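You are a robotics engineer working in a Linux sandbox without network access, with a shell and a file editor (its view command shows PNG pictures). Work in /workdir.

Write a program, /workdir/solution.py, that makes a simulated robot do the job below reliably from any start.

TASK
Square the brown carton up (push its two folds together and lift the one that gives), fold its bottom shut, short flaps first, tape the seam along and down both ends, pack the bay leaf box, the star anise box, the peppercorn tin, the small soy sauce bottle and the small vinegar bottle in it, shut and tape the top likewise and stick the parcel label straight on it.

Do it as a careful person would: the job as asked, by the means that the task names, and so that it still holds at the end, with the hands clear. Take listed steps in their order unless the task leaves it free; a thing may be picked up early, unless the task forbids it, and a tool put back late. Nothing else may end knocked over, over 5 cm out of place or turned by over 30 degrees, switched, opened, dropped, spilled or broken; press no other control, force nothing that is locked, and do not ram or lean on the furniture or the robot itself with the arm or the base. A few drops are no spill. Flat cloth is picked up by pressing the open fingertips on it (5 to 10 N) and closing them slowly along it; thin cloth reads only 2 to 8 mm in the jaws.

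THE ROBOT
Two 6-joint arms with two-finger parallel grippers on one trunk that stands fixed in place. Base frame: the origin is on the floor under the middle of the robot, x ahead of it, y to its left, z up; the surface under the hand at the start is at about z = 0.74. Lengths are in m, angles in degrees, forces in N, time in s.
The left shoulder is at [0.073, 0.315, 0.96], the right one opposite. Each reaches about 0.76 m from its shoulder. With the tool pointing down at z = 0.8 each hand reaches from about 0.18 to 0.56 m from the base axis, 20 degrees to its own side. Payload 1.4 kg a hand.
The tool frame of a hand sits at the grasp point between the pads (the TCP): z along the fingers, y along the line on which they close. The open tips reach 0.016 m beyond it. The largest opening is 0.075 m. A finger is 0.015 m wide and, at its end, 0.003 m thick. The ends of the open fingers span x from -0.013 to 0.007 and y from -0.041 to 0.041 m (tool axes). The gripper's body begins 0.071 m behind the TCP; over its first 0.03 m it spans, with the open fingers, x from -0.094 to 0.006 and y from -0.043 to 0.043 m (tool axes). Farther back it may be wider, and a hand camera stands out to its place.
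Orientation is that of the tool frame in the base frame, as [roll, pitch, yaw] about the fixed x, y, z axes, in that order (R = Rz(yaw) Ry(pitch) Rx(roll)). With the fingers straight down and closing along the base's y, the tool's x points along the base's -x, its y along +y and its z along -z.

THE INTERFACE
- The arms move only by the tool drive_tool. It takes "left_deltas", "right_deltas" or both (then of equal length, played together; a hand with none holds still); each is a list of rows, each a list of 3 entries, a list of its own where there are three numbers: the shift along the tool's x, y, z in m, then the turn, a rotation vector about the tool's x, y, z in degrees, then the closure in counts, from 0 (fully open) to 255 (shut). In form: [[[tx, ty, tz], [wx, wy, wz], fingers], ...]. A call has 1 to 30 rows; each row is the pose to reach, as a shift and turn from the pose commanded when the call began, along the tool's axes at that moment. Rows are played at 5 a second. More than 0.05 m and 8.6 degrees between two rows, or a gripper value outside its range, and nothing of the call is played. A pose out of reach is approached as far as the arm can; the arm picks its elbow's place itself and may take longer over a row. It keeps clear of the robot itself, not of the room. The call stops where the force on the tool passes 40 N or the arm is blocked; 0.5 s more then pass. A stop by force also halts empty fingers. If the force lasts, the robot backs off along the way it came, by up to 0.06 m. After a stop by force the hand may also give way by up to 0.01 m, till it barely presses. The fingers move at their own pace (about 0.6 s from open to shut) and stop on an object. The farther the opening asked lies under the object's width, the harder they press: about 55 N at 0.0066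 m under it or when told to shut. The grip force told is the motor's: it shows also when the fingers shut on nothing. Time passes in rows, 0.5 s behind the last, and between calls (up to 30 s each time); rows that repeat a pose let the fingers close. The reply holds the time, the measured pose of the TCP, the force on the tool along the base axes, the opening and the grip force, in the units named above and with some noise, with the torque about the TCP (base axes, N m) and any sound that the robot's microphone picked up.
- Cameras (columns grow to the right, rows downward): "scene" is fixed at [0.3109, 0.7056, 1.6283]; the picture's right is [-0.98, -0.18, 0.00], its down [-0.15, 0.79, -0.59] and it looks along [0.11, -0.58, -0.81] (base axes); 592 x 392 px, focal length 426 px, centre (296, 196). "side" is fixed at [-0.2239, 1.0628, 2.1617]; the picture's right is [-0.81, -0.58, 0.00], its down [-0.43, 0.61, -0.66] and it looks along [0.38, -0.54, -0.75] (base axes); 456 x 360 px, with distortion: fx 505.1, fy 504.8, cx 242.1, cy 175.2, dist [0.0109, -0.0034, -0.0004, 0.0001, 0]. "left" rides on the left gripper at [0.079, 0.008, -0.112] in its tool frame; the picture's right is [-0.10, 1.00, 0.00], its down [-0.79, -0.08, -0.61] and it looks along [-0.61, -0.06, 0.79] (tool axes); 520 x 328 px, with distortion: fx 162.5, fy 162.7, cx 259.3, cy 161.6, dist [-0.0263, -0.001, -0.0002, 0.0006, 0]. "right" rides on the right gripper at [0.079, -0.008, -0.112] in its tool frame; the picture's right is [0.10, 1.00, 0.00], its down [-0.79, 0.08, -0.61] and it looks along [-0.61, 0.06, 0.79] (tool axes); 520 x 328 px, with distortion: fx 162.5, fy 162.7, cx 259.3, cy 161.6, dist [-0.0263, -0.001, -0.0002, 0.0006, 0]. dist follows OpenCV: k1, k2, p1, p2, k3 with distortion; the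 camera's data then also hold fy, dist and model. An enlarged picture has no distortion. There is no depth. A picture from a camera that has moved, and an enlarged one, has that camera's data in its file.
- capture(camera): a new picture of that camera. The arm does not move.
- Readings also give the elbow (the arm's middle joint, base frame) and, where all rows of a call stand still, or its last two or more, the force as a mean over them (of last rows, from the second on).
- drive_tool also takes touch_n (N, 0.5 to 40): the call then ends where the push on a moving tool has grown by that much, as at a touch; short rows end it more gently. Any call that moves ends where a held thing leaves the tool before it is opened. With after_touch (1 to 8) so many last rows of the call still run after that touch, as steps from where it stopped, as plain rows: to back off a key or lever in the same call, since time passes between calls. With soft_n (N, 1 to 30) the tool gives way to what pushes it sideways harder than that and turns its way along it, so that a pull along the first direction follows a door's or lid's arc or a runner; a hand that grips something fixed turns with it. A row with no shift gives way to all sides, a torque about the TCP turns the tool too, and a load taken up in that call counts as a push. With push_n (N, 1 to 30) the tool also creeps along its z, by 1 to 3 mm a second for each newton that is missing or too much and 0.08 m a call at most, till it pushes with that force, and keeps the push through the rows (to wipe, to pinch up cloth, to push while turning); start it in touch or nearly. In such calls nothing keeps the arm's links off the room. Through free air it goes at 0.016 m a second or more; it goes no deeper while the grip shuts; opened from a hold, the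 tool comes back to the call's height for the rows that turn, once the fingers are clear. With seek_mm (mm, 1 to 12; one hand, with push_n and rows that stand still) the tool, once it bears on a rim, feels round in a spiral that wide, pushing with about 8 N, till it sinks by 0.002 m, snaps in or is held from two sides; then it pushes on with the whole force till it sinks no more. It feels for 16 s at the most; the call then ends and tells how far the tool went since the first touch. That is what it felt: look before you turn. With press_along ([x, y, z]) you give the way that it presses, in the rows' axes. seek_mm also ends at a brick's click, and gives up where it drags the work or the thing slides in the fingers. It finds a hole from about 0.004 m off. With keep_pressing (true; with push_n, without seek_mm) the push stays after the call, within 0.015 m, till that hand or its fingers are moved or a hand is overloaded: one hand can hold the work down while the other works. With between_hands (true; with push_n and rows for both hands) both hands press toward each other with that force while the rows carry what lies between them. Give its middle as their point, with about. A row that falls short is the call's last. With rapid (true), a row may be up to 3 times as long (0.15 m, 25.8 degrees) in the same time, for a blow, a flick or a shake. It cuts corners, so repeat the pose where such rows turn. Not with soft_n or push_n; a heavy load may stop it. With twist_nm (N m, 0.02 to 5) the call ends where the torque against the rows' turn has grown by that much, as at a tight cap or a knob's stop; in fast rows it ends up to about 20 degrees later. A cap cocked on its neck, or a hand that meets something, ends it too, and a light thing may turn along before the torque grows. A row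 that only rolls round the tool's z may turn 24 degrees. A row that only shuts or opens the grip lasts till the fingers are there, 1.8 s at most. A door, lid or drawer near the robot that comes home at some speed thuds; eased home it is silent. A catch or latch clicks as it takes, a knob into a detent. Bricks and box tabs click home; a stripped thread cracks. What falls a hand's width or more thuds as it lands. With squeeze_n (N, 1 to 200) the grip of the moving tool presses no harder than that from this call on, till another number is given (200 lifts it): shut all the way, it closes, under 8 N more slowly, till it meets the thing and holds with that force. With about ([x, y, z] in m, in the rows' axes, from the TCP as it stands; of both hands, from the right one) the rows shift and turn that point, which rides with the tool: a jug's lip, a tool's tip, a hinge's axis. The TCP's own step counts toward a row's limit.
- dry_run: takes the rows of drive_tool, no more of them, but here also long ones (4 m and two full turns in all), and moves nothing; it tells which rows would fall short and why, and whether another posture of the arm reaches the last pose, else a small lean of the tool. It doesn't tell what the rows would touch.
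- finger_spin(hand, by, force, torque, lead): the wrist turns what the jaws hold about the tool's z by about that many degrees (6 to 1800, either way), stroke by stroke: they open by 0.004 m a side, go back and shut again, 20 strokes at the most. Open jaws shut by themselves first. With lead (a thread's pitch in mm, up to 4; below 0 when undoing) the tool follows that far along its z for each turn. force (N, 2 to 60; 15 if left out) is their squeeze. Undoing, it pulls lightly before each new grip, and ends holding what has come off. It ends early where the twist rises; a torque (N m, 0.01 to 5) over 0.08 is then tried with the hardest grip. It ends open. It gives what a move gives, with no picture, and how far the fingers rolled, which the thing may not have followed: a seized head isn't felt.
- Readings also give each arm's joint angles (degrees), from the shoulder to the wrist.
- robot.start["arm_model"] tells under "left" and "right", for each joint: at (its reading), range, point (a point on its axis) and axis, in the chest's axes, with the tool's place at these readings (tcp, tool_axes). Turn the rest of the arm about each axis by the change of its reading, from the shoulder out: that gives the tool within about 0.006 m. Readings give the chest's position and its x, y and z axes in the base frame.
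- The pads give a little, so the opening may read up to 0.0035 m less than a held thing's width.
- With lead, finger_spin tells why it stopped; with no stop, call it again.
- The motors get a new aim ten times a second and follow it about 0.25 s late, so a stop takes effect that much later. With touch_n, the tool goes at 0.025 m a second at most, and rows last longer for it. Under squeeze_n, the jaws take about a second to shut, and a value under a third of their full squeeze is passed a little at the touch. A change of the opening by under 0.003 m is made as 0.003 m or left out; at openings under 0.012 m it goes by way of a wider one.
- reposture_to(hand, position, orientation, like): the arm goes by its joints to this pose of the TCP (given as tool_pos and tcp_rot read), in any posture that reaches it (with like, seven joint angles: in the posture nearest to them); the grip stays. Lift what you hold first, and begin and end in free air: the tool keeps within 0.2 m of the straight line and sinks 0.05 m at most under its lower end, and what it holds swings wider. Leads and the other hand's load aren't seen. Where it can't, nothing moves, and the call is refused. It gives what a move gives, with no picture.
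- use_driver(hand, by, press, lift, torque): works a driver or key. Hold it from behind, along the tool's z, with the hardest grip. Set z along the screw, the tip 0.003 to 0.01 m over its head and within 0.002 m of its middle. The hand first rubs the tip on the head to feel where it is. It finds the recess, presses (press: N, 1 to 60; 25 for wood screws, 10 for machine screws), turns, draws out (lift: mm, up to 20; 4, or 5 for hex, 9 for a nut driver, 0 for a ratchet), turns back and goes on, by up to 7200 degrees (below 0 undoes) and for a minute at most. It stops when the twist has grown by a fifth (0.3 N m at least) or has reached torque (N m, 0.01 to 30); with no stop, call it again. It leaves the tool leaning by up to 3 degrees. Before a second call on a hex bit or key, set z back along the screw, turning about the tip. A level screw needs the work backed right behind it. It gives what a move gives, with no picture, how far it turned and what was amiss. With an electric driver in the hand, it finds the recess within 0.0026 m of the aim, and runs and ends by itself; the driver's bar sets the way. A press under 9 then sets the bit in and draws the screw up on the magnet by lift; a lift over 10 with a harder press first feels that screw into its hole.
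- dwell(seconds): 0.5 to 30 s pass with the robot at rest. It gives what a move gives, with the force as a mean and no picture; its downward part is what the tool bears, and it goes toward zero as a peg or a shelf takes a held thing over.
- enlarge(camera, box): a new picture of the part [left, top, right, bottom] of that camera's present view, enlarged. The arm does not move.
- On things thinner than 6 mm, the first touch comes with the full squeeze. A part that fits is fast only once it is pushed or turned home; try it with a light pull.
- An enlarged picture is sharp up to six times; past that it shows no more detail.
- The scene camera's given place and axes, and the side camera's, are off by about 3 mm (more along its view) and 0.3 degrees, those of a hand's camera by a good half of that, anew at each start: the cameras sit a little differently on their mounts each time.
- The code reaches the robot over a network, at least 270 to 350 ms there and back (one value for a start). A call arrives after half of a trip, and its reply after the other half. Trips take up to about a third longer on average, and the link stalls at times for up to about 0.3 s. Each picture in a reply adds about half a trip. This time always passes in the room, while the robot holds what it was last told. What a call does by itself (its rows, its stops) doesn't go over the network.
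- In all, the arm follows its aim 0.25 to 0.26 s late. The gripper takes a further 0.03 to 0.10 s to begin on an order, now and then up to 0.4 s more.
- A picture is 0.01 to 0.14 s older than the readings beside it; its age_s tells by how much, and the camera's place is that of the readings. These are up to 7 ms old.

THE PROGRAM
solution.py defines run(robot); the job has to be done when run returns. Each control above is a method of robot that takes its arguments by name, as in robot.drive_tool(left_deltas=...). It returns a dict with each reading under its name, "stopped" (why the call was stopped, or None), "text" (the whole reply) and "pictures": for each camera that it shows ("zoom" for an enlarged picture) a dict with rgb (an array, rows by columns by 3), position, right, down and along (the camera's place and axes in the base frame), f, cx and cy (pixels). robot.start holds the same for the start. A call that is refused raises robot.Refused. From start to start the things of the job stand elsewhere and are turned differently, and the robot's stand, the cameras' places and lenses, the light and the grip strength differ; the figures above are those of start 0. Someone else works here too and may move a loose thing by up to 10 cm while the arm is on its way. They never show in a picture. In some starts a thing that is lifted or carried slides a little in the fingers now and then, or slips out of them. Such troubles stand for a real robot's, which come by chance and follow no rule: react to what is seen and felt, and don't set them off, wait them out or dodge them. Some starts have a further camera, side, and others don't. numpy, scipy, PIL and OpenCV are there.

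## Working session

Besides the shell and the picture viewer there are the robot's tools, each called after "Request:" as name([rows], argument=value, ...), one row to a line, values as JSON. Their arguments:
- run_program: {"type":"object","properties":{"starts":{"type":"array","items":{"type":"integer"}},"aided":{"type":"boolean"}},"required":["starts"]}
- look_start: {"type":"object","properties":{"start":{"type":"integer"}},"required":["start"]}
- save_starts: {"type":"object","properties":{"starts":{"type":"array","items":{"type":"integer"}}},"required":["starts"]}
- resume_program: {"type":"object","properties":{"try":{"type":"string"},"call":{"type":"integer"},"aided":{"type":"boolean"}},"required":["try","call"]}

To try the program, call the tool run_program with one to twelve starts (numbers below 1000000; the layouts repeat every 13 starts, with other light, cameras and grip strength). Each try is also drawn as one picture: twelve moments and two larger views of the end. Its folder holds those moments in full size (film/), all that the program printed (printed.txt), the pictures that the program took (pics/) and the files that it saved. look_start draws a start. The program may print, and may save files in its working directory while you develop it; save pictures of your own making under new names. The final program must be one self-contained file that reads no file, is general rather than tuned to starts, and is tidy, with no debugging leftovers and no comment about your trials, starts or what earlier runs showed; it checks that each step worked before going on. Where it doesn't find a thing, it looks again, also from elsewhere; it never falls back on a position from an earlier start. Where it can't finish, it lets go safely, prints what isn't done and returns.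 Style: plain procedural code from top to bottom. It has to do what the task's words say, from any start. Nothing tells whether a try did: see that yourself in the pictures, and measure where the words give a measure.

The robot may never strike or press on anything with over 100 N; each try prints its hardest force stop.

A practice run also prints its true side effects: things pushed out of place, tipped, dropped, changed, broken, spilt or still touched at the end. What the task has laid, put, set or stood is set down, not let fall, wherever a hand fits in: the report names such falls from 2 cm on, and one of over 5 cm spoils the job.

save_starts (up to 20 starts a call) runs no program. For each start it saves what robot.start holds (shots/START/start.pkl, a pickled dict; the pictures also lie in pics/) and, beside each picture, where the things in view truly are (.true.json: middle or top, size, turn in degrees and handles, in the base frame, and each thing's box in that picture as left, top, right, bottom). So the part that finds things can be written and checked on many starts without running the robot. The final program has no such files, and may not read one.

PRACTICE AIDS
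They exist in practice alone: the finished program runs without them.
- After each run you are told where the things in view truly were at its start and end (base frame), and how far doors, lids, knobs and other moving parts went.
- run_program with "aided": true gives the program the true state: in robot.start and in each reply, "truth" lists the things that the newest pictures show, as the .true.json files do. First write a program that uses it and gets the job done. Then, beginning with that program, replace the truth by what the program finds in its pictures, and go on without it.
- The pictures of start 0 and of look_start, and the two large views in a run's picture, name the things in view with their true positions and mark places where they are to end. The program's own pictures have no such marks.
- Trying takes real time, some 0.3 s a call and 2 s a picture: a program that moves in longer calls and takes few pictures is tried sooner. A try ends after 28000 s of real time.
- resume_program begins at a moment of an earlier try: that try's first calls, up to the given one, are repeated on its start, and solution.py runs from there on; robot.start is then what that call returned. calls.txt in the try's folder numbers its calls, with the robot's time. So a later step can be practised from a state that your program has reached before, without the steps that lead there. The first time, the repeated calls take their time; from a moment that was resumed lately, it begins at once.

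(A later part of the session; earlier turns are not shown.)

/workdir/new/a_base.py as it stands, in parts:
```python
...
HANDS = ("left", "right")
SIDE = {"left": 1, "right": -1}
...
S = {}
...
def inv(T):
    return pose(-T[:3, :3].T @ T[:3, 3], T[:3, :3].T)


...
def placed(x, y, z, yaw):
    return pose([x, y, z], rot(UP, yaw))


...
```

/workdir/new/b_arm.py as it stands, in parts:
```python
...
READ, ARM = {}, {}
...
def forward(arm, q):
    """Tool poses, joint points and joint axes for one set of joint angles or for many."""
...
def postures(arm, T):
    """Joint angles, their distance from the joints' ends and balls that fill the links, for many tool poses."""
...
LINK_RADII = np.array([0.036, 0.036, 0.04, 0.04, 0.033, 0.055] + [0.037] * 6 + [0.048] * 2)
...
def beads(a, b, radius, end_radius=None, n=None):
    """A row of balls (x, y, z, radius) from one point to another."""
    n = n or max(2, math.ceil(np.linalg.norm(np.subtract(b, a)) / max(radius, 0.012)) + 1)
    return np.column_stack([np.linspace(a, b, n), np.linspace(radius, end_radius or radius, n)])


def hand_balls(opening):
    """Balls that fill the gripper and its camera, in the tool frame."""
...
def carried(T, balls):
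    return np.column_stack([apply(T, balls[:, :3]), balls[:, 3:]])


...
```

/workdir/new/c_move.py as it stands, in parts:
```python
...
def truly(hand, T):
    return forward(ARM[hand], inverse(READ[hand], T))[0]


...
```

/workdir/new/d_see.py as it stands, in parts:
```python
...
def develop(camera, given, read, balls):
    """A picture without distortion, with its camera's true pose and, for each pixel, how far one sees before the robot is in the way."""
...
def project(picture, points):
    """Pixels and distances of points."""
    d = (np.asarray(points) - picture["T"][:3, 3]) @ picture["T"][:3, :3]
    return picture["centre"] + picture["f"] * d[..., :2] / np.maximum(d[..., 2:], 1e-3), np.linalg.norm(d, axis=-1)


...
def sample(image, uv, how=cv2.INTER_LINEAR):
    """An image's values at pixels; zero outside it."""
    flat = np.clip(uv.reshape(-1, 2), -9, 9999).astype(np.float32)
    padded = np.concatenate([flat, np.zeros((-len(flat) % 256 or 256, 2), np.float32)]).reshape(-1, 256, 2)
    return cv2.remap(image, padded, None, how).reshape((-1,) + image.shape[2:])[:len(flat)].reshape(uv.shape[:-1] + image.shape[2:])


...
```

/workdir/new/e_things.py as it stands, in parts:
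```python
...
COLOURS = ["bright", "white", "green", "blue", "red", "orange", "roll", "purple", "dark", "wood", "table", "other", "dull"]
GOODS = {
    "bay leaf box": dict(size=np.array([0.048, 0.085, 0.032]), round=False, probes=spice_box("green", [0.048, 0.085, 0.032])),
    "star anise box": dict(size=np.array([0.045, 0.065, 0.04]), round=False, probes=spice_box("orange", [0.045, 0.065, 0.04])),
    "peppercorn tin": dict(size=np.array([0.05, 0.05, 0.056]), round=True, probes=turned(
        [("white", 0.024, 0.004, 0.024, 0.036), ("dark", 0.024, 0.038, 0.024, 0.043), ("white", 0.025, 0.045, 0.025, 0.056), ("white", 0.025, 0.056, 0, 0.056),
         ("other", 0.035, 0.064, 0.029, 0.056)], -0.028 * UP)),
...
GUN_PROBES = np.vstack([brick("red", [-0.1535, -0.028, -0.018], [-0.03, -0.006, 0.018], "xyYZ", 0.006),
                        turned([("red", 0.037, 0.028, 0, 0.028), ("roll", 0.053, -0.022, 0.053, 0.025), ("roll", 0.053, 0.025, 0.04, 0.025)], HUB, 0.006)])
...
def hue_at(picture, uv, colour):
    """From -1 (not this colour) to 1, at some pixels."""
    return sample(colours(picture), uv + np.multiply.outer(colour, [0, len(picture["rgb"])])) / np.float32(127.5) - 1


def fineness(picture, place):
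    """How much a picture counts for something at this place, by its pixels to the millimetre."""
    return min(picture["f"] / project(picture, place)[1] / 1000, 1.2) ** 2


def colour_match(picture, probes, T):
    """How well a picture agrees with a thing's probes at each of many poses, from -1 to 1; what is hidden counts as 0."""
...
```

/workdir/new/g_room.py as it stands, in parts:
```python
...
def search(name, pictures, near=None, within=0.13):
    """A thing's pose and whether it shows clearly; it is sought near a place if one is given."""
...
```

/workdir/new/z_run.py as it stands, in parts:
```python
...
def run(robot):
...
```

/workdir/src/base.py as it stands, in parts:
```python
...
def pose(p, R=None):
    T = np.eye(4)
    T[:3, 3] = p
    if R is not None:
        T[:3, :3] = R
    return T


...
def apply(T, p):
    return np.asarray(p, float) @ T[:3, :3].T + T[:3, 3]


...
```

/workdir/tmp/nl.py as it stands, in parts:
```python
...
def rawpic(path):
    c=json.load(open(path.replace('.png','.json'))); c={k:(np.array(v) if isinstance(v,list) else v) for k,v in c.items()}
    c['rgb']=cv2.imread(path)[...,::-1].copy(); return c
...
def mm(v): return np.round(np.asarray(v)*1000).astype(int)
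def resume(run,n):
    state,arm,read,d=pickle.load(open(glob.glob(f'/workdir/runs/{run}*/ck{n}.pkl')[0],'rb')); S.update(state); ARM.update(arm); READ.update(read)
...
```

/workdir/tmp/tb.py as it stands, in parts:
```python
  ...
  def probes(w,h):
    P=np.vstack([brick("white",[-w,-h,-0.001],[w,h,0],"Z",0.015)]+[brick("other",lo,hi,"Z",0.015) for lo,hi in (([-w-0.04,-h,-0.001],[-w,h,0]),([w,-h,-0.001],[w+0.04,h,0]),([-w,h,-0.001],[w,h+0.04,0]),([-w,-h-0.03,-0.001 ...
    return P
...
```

```bash
cd /workdir; ls runs/102_start41/pics | wc -l; ls runs/102_start41/pics | grep png | tr '\n' ' ' | cut -c1-2500; echo; sed -n 1,8p runs/102_start41/calls.txt | cut -c1-150
```

```text
394
000_left.png 000_right.png 000_scene.png 000_side.png 005_left.png 007_right.png 010_left.png 011_right.png 014_left.png 015_right.png 017_left.png 018_right.png 021_left.png 022_right.png 024_left.png 026_right.png 028_left.png 029_right.png 032_left.png 033_right.png 038_zoom.png 039_zoom.png 040_zoom.png 041_zoom.png 042_zoom.png 043_zoom.png 044_left.png 045_right.png 049_zoom.png 050_zoom.png 051_right.png 071_zoom.png 072_zoom.png 073_left.png 074_right.png 075_zoom.png 076_zoom.png 078_left.png 079_right.png 083_zoom.png 084_zoom.png 085_left.png 086_right.png 090_zoom.png 091_zoom.png 092_left.png 093_right.png 094_zoom.png 095_zoom.png 096_left.png 097_right.png 101_zoom.png 102_zoom.png 103_left.png 104_right.png 108_zoom.png 109_zoom.png 110_left.png 111_right.png 112_zoom.png 113_zoom.png 114_left.png 115_right.png 119_zoom.png 120_zoom.png 121_left.png 122_right.png 125_zoom.png 126_zoom.png 127_left.png 129_right.png 130_zoom.png 131_zoom.png 132_left.png 133_right.png 136_zoom.png 137_zoom.png 139_left.png 140_right.png 166_zoom.png 167_zoom.png 168_left.png 169_right.png 189_zoom.png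 190_zoom.png 191_left.png 192_right.png 193_zoom.png 194_zoom.png 195_left.png 196_right.png 208_zoom.png 209_zoom.png 210_left.png 211_right.png 228_zoom.png 229_zoom.png 230_left.png 231_right.png 248_zoom.png 249_zoom.png 250_left.png 251_right.png 277_zoom.png 287_zoom.png 288_zoom.png 289_left.png 290_right.png 291_zoom.png 297_zoom.png 298_zoom.png 299_left.png 300_right.png 303_zoom.png 307_zoom.png 312_zoom.png 314_zoom.png 315_zoom.png 316_left.png 317_right.png 321_zoom.png 322_zoom.png 323_left.png 324_right.png 338_zoom.png 358_zoom.png 359_zoom.png 360_left.png 361_right.png 390_zoom.png 391_zoom.png 392_left.png 393_right.png 406_zoom.png 410_zoom.png 411_zoom.png 412_right.png 413_zoom.png 414_zoom.png 416_right.png 419_zoom.png 420_zoom.png 421_right.png 424_zoom.png 425_zoom.png 426_right.png 433_zoom.png 434_zoom.png 435_left.png 445_zoom.png 467_zoom.png 483_zoom.png 490_zoom.png 495_zoom.png 510_zoom.png 511_zoom.png 512_left.png 513_right.png 514_zoom.png 515_zoom.png 516_left.png 517_right.png 518_zoom.png 519_zoom.png 527_zoom.png 528_zoom.png 529_left.png 530_right.png 533_zoom.png 534_zoom.png 535_right.png 536_zoom.png 537_zoom.png 538_right.png 542_zoom.png 543_zoom.png 544_right.png 547_zoom.png 548_zoom.png 549_right.png 550_zoom.png 551_zoom.png 552_right.png 555_zoom.png 556_zoom.png 557_right.png 560_zoom.png 561_zoom.png 562_rig

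1 4.0 s drive_tool
2 8.0 s drive_tool
3 12.9 s drive_tool
4 13.3 s capture
5 13.9 s capture
6 19.5 s drive_tool
7 19.9 s capture
8 20.5 s capture
```

```bash
cd /workdir; cat > tmp/mont.py <<'E'
#!/usr/bin/env python3
"""mont.py rundir n n n ... [-w width] -> tmp/mont.jpg"""
import sys,glob,cv2,numpy as np
a=sys.argv[1:]; W=520
if '-w' in a: i=a.index('-w'); W=int(a[i+1]); a=a[:i]+a[i+2:]
ims=[]
for x in a:
    if not x.isdigit() or '_' in x: run=glob.glob(f'/workdir/runs/{x}*')[0]; continue
    for f in glob.glob(f'{run}/pics/{int(x):03d}_*.png'):
        im=cv2.resize(cv2.imread(f),(W,W*2//3),interpolation=cv2.INTER_AREA); cv2.putText(im,run[-2:]+' '+f.split('/')[-1][:-4],(4,16),cv2.FONT_HERSHEY_SIMPLEX,0.55,(0,255,255),2); ims.append(im)
n=3 if len(ims)>4 else 2
ims+=[np.zeros_like(ims[0])]*(-len(ims)%n)
cv2.imwrite('/workdir/tmp/mont.jpg',np.vstack([np.hstack(ims[i:i+n]) for i in range(0,len(ims),n)]),[1,88])
E
chmod +x tmp/mont.py; tmp/mont.py 102_start41 71 72 73 74 83 84 -w 600
```

```text
(no output)
```

View /workdir/tmp/mont.jpg

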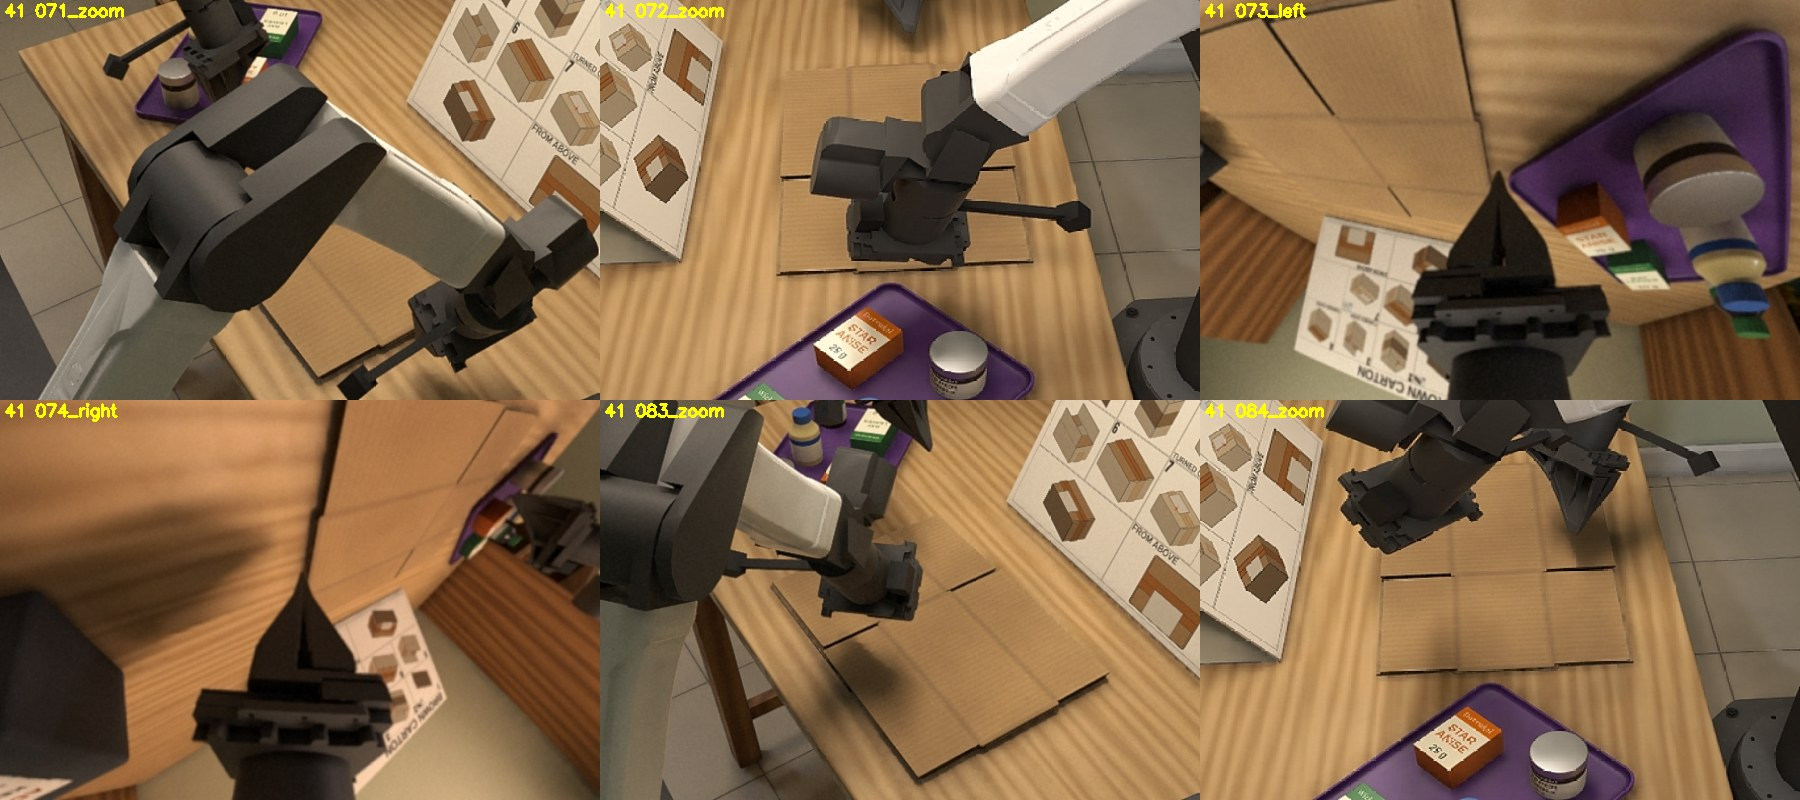

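```bash
cd /workdir; tmp/mont.py 102_start41 410 411 412 419 420 421 102_start47 $(ls runs/102_start47/pics | grep png | tail -11 | head -3 | cut -c1-3) -w 560; tail -12 runs/102_start47/log.txt | cut -c1-200
```

```text
seen gun [0.552 -0.36 0.769] 60 0.56 miss [-6 -1] 0
seen gun [0.553 -0.361 0.769] 61 0.33 miss [-5 -2] 1
seen gun [0.598 -0.34 0.769] 138 0.29 miss [40 19] 78
seen gun [0.558 -0.361 0.769] 69 0.33 miss [0 -2] 9
FAILED the gun is not to be seen [' lay_strip()', ' File "solution.py", line 1854, in lay_strip', ' ~~~~~~~~^^^^^^^^^^^^^^', ' if not look_again("gun", ["right"]):', ' File "solution.py", line 1149, i
last: ['left_joint angles: [43.2, 7.0, 0.0, 135.8, -46.4, 82.0, 48.5]', 'right_joint angles: [8.0, 4.1, 0.0, 125.7, -8.5, 129.4, -2.7]', "right joints allow a turn about the tool's z of: [120.0, -110.
carton [483 -128] moved [5 7] 1 0.24/0.63/560 miss [0 -1] -0
seen gun [0.553 -0.361 0.769] 61 0.32 miss [-5 -2] 1
seen gun [0.6 -0.335 0.769] 145 0.28 miss [42 24] 85
seen gun [0.544 -0.357 0.769] 48 0.35 miss [-14 2] -12
FAILED the gun is not to be seen [' lay_strip()', ' File "solution.py", line 1854, in lay_strip', ' ~~~~~~~~^^^^^^^^^^^^^^', ' if not look_again("gun", ["right"]):', ' File "solution.py", line 1149, i
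last: ['left_joint angles: [-7.8, -23.7, 0.0, 119.5, 62.0, 88.0, -4.5]', 'right_joint angles: [8.2, 4.1, 0.0, 125.5, -7.9, 130.0, -2.5]', "right joints allow a turn about the tool's z of: [120.0, -110
```

View /workdir/tmp/mont.jpg

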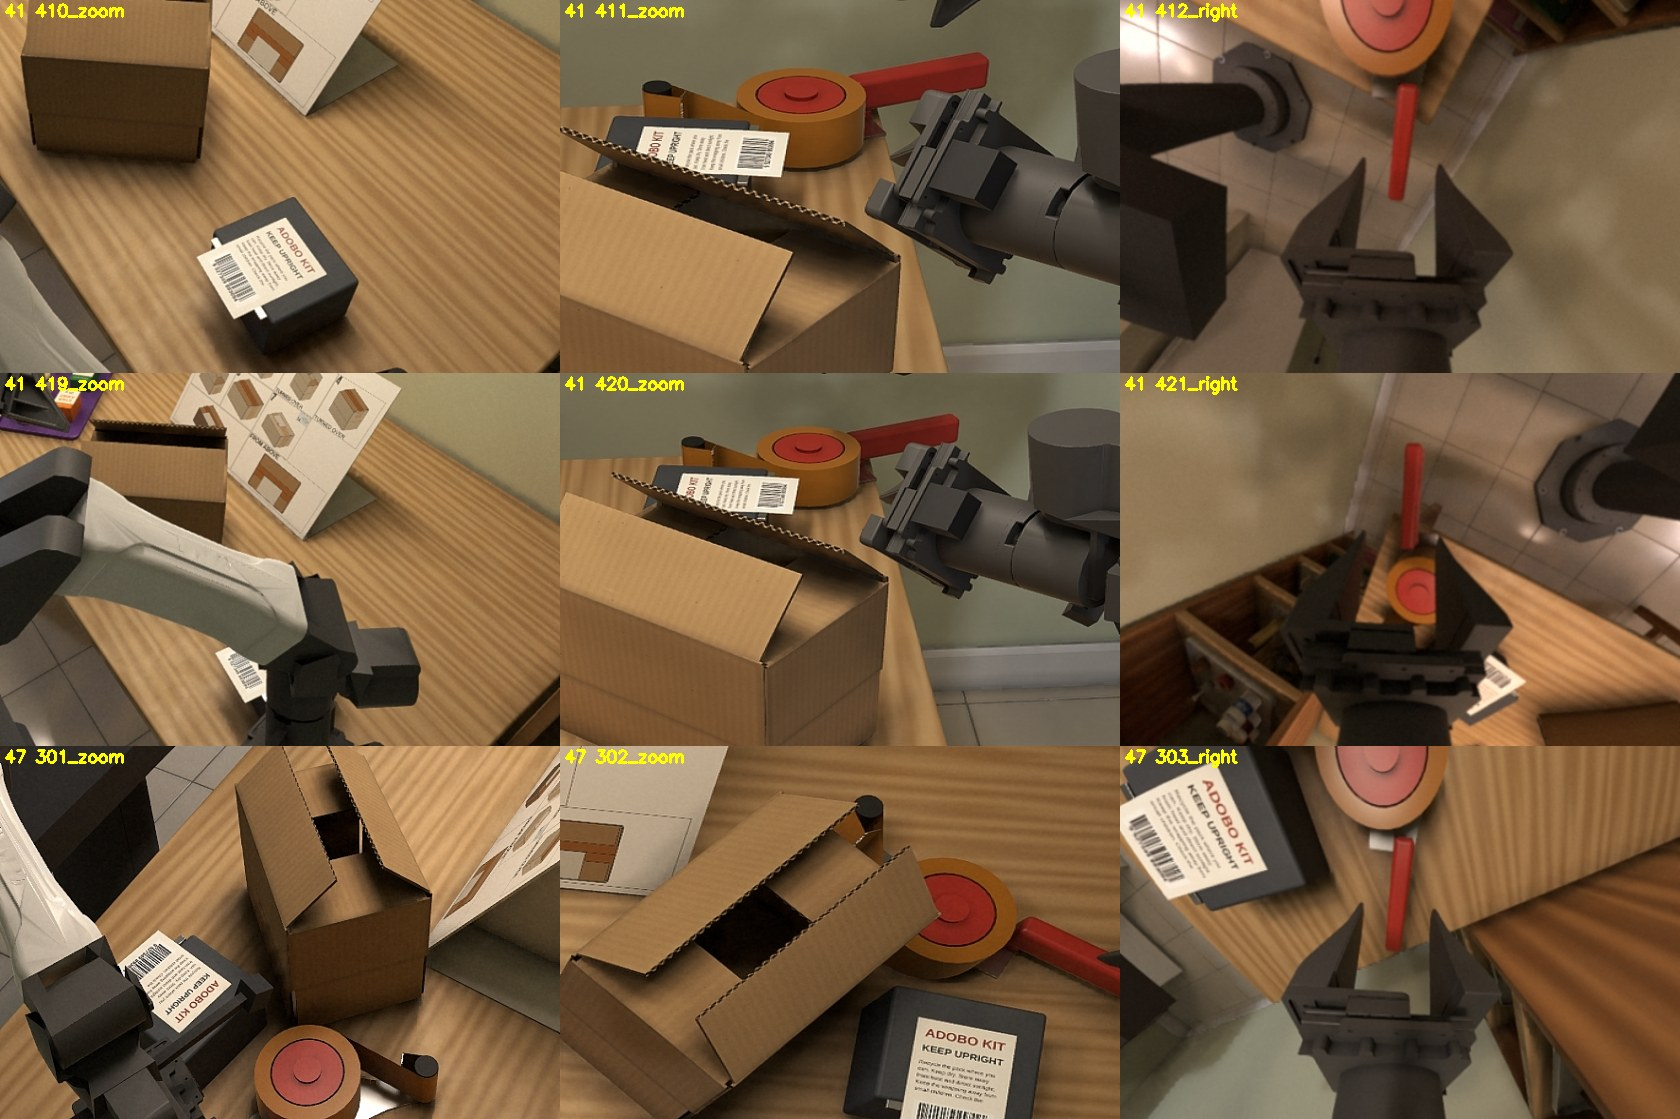

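```bash
cd /workdir; cat runs/102_start41/pics/412_right.json; echo; cat runs/102_start41/pics/411_zoom.json; ls runs/102_start41/pics | grep -v "png$" | sed 's/^[0-9]*_//' | sort | uniq -c
```

```text
{"position": [0.3374, -0.5804, 0.9865], "right": [0.4296, -0.902, 0.0415], "down": [-0.8093, -0.3643, 0.4608], "along": [-0.4006, -0.2315, -0.8866], "f": 162.5, "cx": 259.3, "cy": 161.6, "fy": 162.7, "dist": [-0.0263, -0.001, -0.0002, 0.0006, 0], "model": "radial", "age_s": 0.079}
{"position": [0.5191, 0.8094, 1.5071], "right": [-0.9971, 0.0767, 0.0], "down": [0.0573, 0.7453, -0.6642], "along": [-0.051, -0.6623, -0.7475], "f": 1407.2, "cx": 175.8, "cy": 615.0, "age_s": 0.074}     38 left.json
     51 right.json
      1 scene.json
      1 side.json
    106 zoom.json
```

```bash
cd /workdir; cat >> tmp/nl.py <<'E'
def offpics(run, ns):
    """pictures of a run rebuilt from pics/ (call resume first); hands without a picture in the set count as absent"""
    d=glob.glob(f'/workdir/runs/{run}*')[0]; raws=[]; reads={}
    for n in ns:
        for f in glob.glob(f'{d}/pics/{n:03d}_*.png'):
            c=rawpic(f); cam=f.split('_')[-1][:-4]
            if cam=='zoom': cam=min(S['whole'],key=lambda k:np.linalg.norm(S['whole'][k]['given'][:3,3]-c['position']))
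            if cam in HANDS:
                s=SIDE[cam]; M=pose([0.079,0.008*s,-0.112],Rot.from_matrix(np.column_stack([[-0.10*s,1,0],[-0.79,-0.08*s,-0.61],[-0.61,-0.06*s,0.79]])).as_matrix())
                reads[cam]=pose(c['position'],Rot.from_matrix(np.column_stack([c['right'],c['down'],c['along']])).as_matrix())@inv(M)
            raws.append((cam,c,n))
    balls=[np.zeros((0,4))]
    for hand,R in reads.items():
        T=truly(hand,R); q,_,links=postures(ARM[hand],T[None]); points=forward(ARM[hand],q[0])[1]
        balls+=[carried(T,hand_balls(0.06)),np.column_stack([links[0],LINK_RADII]),beads(points[0],points[1],0.06),beads(points[1],points[2],0.045)]
    return [dict(develop(cam,c,reads.get(cam),np.vstack(balls)),n=n) for cam,c,n in raws]
def true_miss(*a): return ''
def parts(picture, probes, T):
    places=apply(T,probes[:,:3]); uv,dist=project(picture,places); facing=((probes[:,3:6]@T[:3,:3].T)*(picture['T'][:3,3]-places)).sum(-1)/dist
    w=probes[:,6]*np.maximum(facing-0.1,0); seen=sample(picture['sight'],uv,cv2.INTER_NEAREST)>dist+0.01; h=hue_at(picture,uv,probes[:,7]); out=[]
    for c in np.unique(probes[:,7]):
        k=probes[:,7]==c; out.append(f"{COLOURS[int(c)]} w={w[k].sum()/w.sum():.2f} seen={(w*seen)[k].sum()/(w[k].sum()+1e-9):.2f} hue={(w*seen*h)[k].sum()/((w*seen)[k].sum()+1e-9):.2f}")
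    return ' | '.join(out)
E
cat > tmp/t9.py <<'E'
exec(open('nl.py').read())
for run,ck,sets in (('102_start41',4,[(410,411,412),(419,420,421)]),('102_start47',4,[(301,302,303)])):
    resume(run,ck); print(S['wood'])
    for ns in sets:
        P=offpics(run,ns); T,clear=search('gun',P,S['things']['gun'][:3,3])
        for p in P: print(p['n'],p['camera'],colour_match(p,GUN_PROBES,T[None]).round(2),parts(p,GUN_PROBES,T))
        print(S['wood'])
E
cd tmp; python3 t9.py
```

```text
{'side': array([ 0.26 , -0.428,  4.877], dtype=float32), 'scene': array([ 0.25 , -0.411,  4.872], dtype=float32), 'right': array([ 0.356, -0.465,  4.877], dtype=float32), 'left': array([ 0.257, -0.417,  4.773], dtype=float32)}
  seen gun [ 0.36  -0.565  0.769] 19 0.35 
410 scene [0.] red w=0.61 seen=0.00 hue=0.00 | roll w=0.39 seen=0.00 hue=0.00
411 side [0.35] red w=0.53 seen=1.00 hue=0.35 | roll w=0.47 seen=1.00 hue=0.43
412 right [0.26] red w=0.65 seen=0.61 hue=0.73 | roll w=0.35 seen=0.48 hue=-0.04
{'side': array([ 0.258, -0.421,  4.786], dtype=float32), 'scene': array([ 0.262, -0.418,  4.834], dtype=float32), 'right': array([ 0.356, -0.465,  4.877], dtype=float32), 'left': array([ 0.257, -0.417,  4.773], dtype=float32)}
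  seen gun [ 0.36  -0.547  0.769] 24 0.5 
419 scene [0.] red w=0.61 seen=0.00 hue=0.00 | roll w=0.39 seen=0.00 hue=0.00
420 side [0.5] red w=0.52 seen=1.00 hue=0.60 | roll w=0.48 seen=1.00 hue=0.50
421 right [0.4] red w=0.62 seen=0.64 hue=0.77 | roll w=0.38 seen=0.39 hue=0.96
{'side': array([ 0.265, -0.426,  4.688], dtype=float32), 'scene': array([ 0.265, -0.421,  4.854], dtype=float32), 'right': array([ 0.346, -0.434,  4.884], dtype=float32), 'left': array([ 0.257, -0.417,  4.773], dtype=float32)}
{'scene': array([ 0.268, -0.397,  4.899], dtype=float32), 'side': array([ 0.28 , -0.441,  4.736], dtype=float32), 'right': array([ 0.275, -0.421,  4.971], dtype=float32), 'left': array([ 0.266, -0.415,  4.897], dtype=float32)}
  seen gun [ 0.553 -0.361  0.769] 61 0.33 
301 scene [0.26] red w=0.61 seen=0.48 hue=0.99 | roll w=0.39 seen=0.70 hue=-0.02
302 side [0.33] red w=0.61 seen=0.75 hue=0.60 | roll w=0.39 seen=1.00 hue=0.22
303 right [-0.02] red w=0.65 seen=0.71 hue=0.26 | roll w=0.35 seen=0.53 hue=-0.79
{'scene': array([ 0.261, -0.391,  4.875], dtype=float32), 'side': array([ 0.292, -0.454,  4.555], dtype=float32), 'right': array([ 0.293, -0.434,  4.685], dtype=float32), 'left': array([ 0.266, -0.415,  4.897], dtype=float32)}
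```

```bash
cd /workdir; tail -22 runs/102_start43/log.txt | cut -c1-170; ls runs/102_start43/pics | grep png | tail -32 | tr '\n' ' '; tmp/mont.py 102_start43 $(ls runs/102_start43/pics | grep png | tail -11 | head -9 | cut -c1-3) -w 560
```

```text
pinch ('right', 0.0026, array([2, 2, 2]))
REACH ["right hand out of reach, approached as far as the arm can: row 1 (row 1: the arm can't take that pose from this posture; short by 0.0 m and 3.0 degrees)"] [(array
carton [426 -158] moved [6 2] 2 0.24/1.00/447 0.09/0.36/368 miss [-1 -2] 0
stood c=[427 -156 748] y=193 t=90 rw=90 B:r90,b90 T:l0,r1,f-0,b1
place [0.34 0.14] 40 score 0.79
carton [426 -159] moved [0 0] 0 0.25/1.00/473 miss [-1 -2] 0
pinch ('left', 0.0029, array([1, 0, -3])) ('right', 0.0029, array([1, 0, 0]))
placed [340 140 792] 40 c=[339 141 750] y=220 t=91 lw=90 B:l90,r90 T:l1,r-2,f-0,b1
CHECK 6 turn it over t=1153.4 cpu=92 04:21 292MB
take peppercorn tin score 1.0 tool [0.682 -0. -0.731]
seen peppercorn tin [0.626 0.261 0.772] 0 0.39 miss [121 -156] -63
seen peppercorn tin [0.626 0.261 0.772] 0 0.38 miss [121 -156] -63
seen peppercorn tin [0.624 0.258 0.772] 0 0.4 miss [119 -159] -63
FAILED the peppercorn tin is not to be seen [' pack_good(name, *places[name])', ' File "solution.py", line 2181, in pack_good', ' ~~~~~~~~~^^^^^^^^^^^^^^^^^^^^^^^', ' if 
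last: ['left_joint angles: [4.4, 47.7, 0.0, 57.5, 58.4, 91.5, 99.0]', 'right_joint angles: [-12.0, -28.9, 0.0, 126.1, 55.6, 82.7, -10.2]', "left joints allow a turn about
carton [338 140] moved [-2 0] 0 0.29/1.00/324 miss [-1 -1] 0
take peppercorn tin score 1.0 tool [0.682 -0. -0.731]
seen peppercorn tin [0.626 0.26 0.772] 0 0.38 miss [121 -157] -63
seen peppercorn tin [0.628 0.258 0.772] 0 0.4 miss [123 -159] -63
seen peppercorn tin [0.625 0.259 0.772] 0 0.4 miss [120 -158] -63
FAILED the peppercorn tin is not to be seen [' pack_good(name, *places[name])', ' File "solution.py", line 2181, in pack_good', ' ~~~~~~~~~^^^^^^^^^^^^^^^^^^^^^^^', ' if 
last: ['left_joint angles: [4.3, 47.6, 0.0, 57.7, 58.2, 91.6, 99.0]', 'right_joint angles: [-12.6, -29.3, 0.0, 127.0, 55.7, 82.4, -10.6]', "left joints allow a turn about
574_right.png 575_zoom.png 579_zoom.png 580_zoom.png 581_left.png 582_right.png 607_zoom.png 613_zoom.png 614_zoom.png 615_left.png 616_zoom.png 617_zoom.png 618_left.png 620_zoom.png 621_zoom.png 622_left.png 623_zoom.png 624_zoom.png 634_zoom.png 635_zoom.png 636_left.png 638_zoom.png 639_zoom.png 640_left.png 641_zoom.png 642_zoom.png 643_left.png 646_zoom.png 647_zoom.png 648_left.png 649_zoom.png 650_zoom.png 
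```

View /workdir/tmp/mont.jpg

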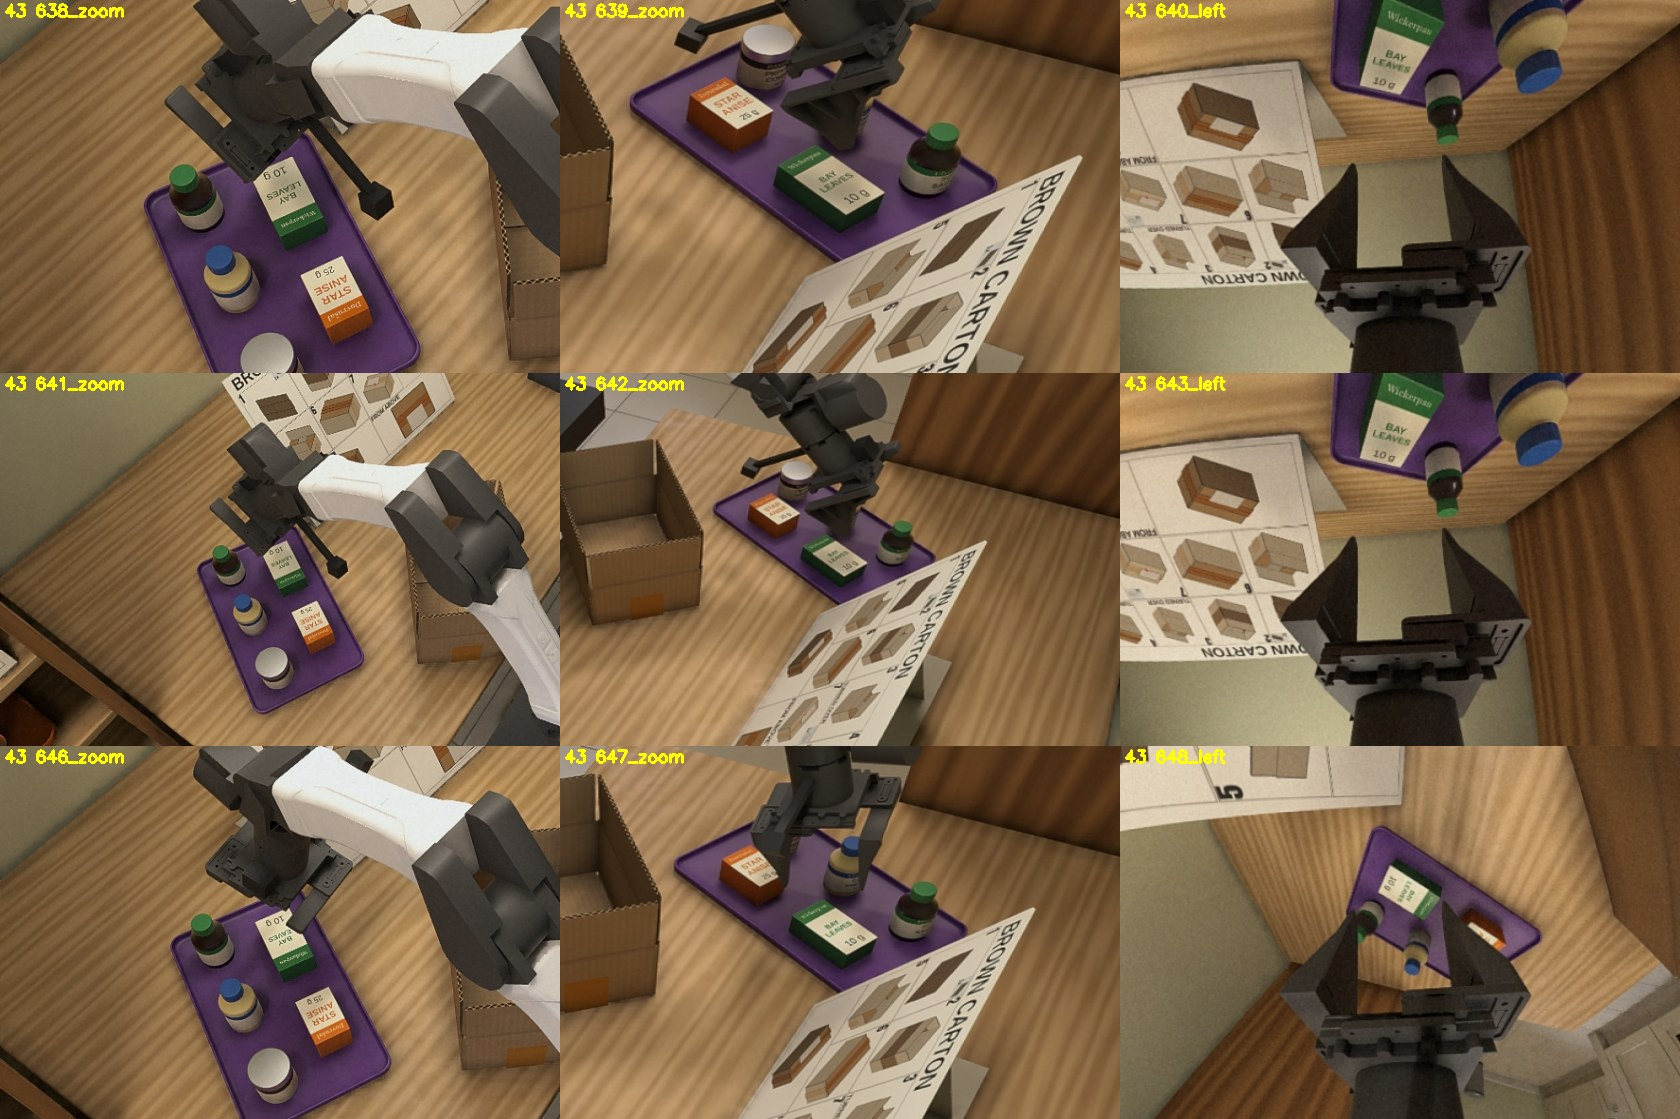

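```bash
cd /workdir; ls runs/*/rec01.pkl | tr '\n' ' '; cat > tmp/t10.py <<'E'
exec(open('nl.py').read())
names=sys.argv[1].split(','); verbose=len(sys.argv)>2
log=lambda *a:None
TN={"gun": "red tape gun", "label": "parcel label", "carton": "brown carton"}
for f in sorted(glob.glob('/workdir/runs/*/rec01.pkl')):
    r=pickle.load(open(f,'rb'))
    if r['tag']!='survey' or not r['all']: continue
    S.clear(); S.update(things=dict(r['S']['things']),dropped=set(),edges=r['S']['edges'],upper=None,lower=None); P=r['pictures']
    for p in P: p.pop('edges',None)
    sh=r['S']['things']['carton'][:2,3]-r['all']['brown carton']['centre'][:2] if 'brown carton' in r['all'] else np.zeros(2)
    for name in names:
        t=r['all'].get(TN.get(name,name))
        if not t: continue
        T=placed(*(np.array(t['centre'][:2])+sh),r['S']['things'][name][2,3],t['yaw']); probes=GUN_PROBES if name=='gun' else GOODS[name]['probes']
        m=np.array([colour_match(p,probes,T[None])[0] for p in P]); k=np.argsort(-m*[fineness(p,T[:3,3]) for p in P])
        print(f.split('/')[-2],name[:10],'found miss',mm(r['S']['things'][name][:2,3]-T[:2,3]),m[k[:5]].round(2))
        if verbose:
            for i in k[:2]: print('     ',P[i]['camera'],parts(P[i],probes,T))
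E
cd tmp; python3 t10.py "peppercorn tin" v
```

```text
runs/067_start0/rec01.pkl runs/067_start1/rec01.pkl runs/067_start8/rec01.pkl runs/072_start0/rec01.pkl runs/073_start0/rec01.pkl runs/075_start0/rec01.pkl runs/076_start0/rec01.pkl runs/077_start0/rec01.pkl runs/078_start0/rec01.pkl runs/079_start0/rec01.pkl runs/080_start0/rec01.pkl runs/082_start0/rec01.pkl runs/083_start0/rec01.pkl runs/084_start0/rec01.pkl runs/085_start0/rec01.pkl runs/087_start0/rec01.pkl runs/088_start0/rec01.pkl runs/089_start0/rec01.pkl runs/098_start43/rec01.pkl runs/102_start41/rec01.pkl runs/102_start42/rec01.pkl runs/102_start43/rec01.pkl runs/102_start44/rec01.pkl runs/102_start45/rec01.pkl runs/102_start46/rec01.pkl runs/102_start47/rec01.pkl runs/102_start48/rec01.pkl Traceback (most recent call last):
  File "/workdir/tmp/t10.py", line 10, in <module>
    sh=r['S']['things']['carton'][:2,3]-r['all']['brown carton']['centre'][:2] if 'brown carton' in r['all'] else np.zeros(2)
       ~~~~~~~~~~~~~~~~^^^^^^^^^^
KeyError: 'carton'
```

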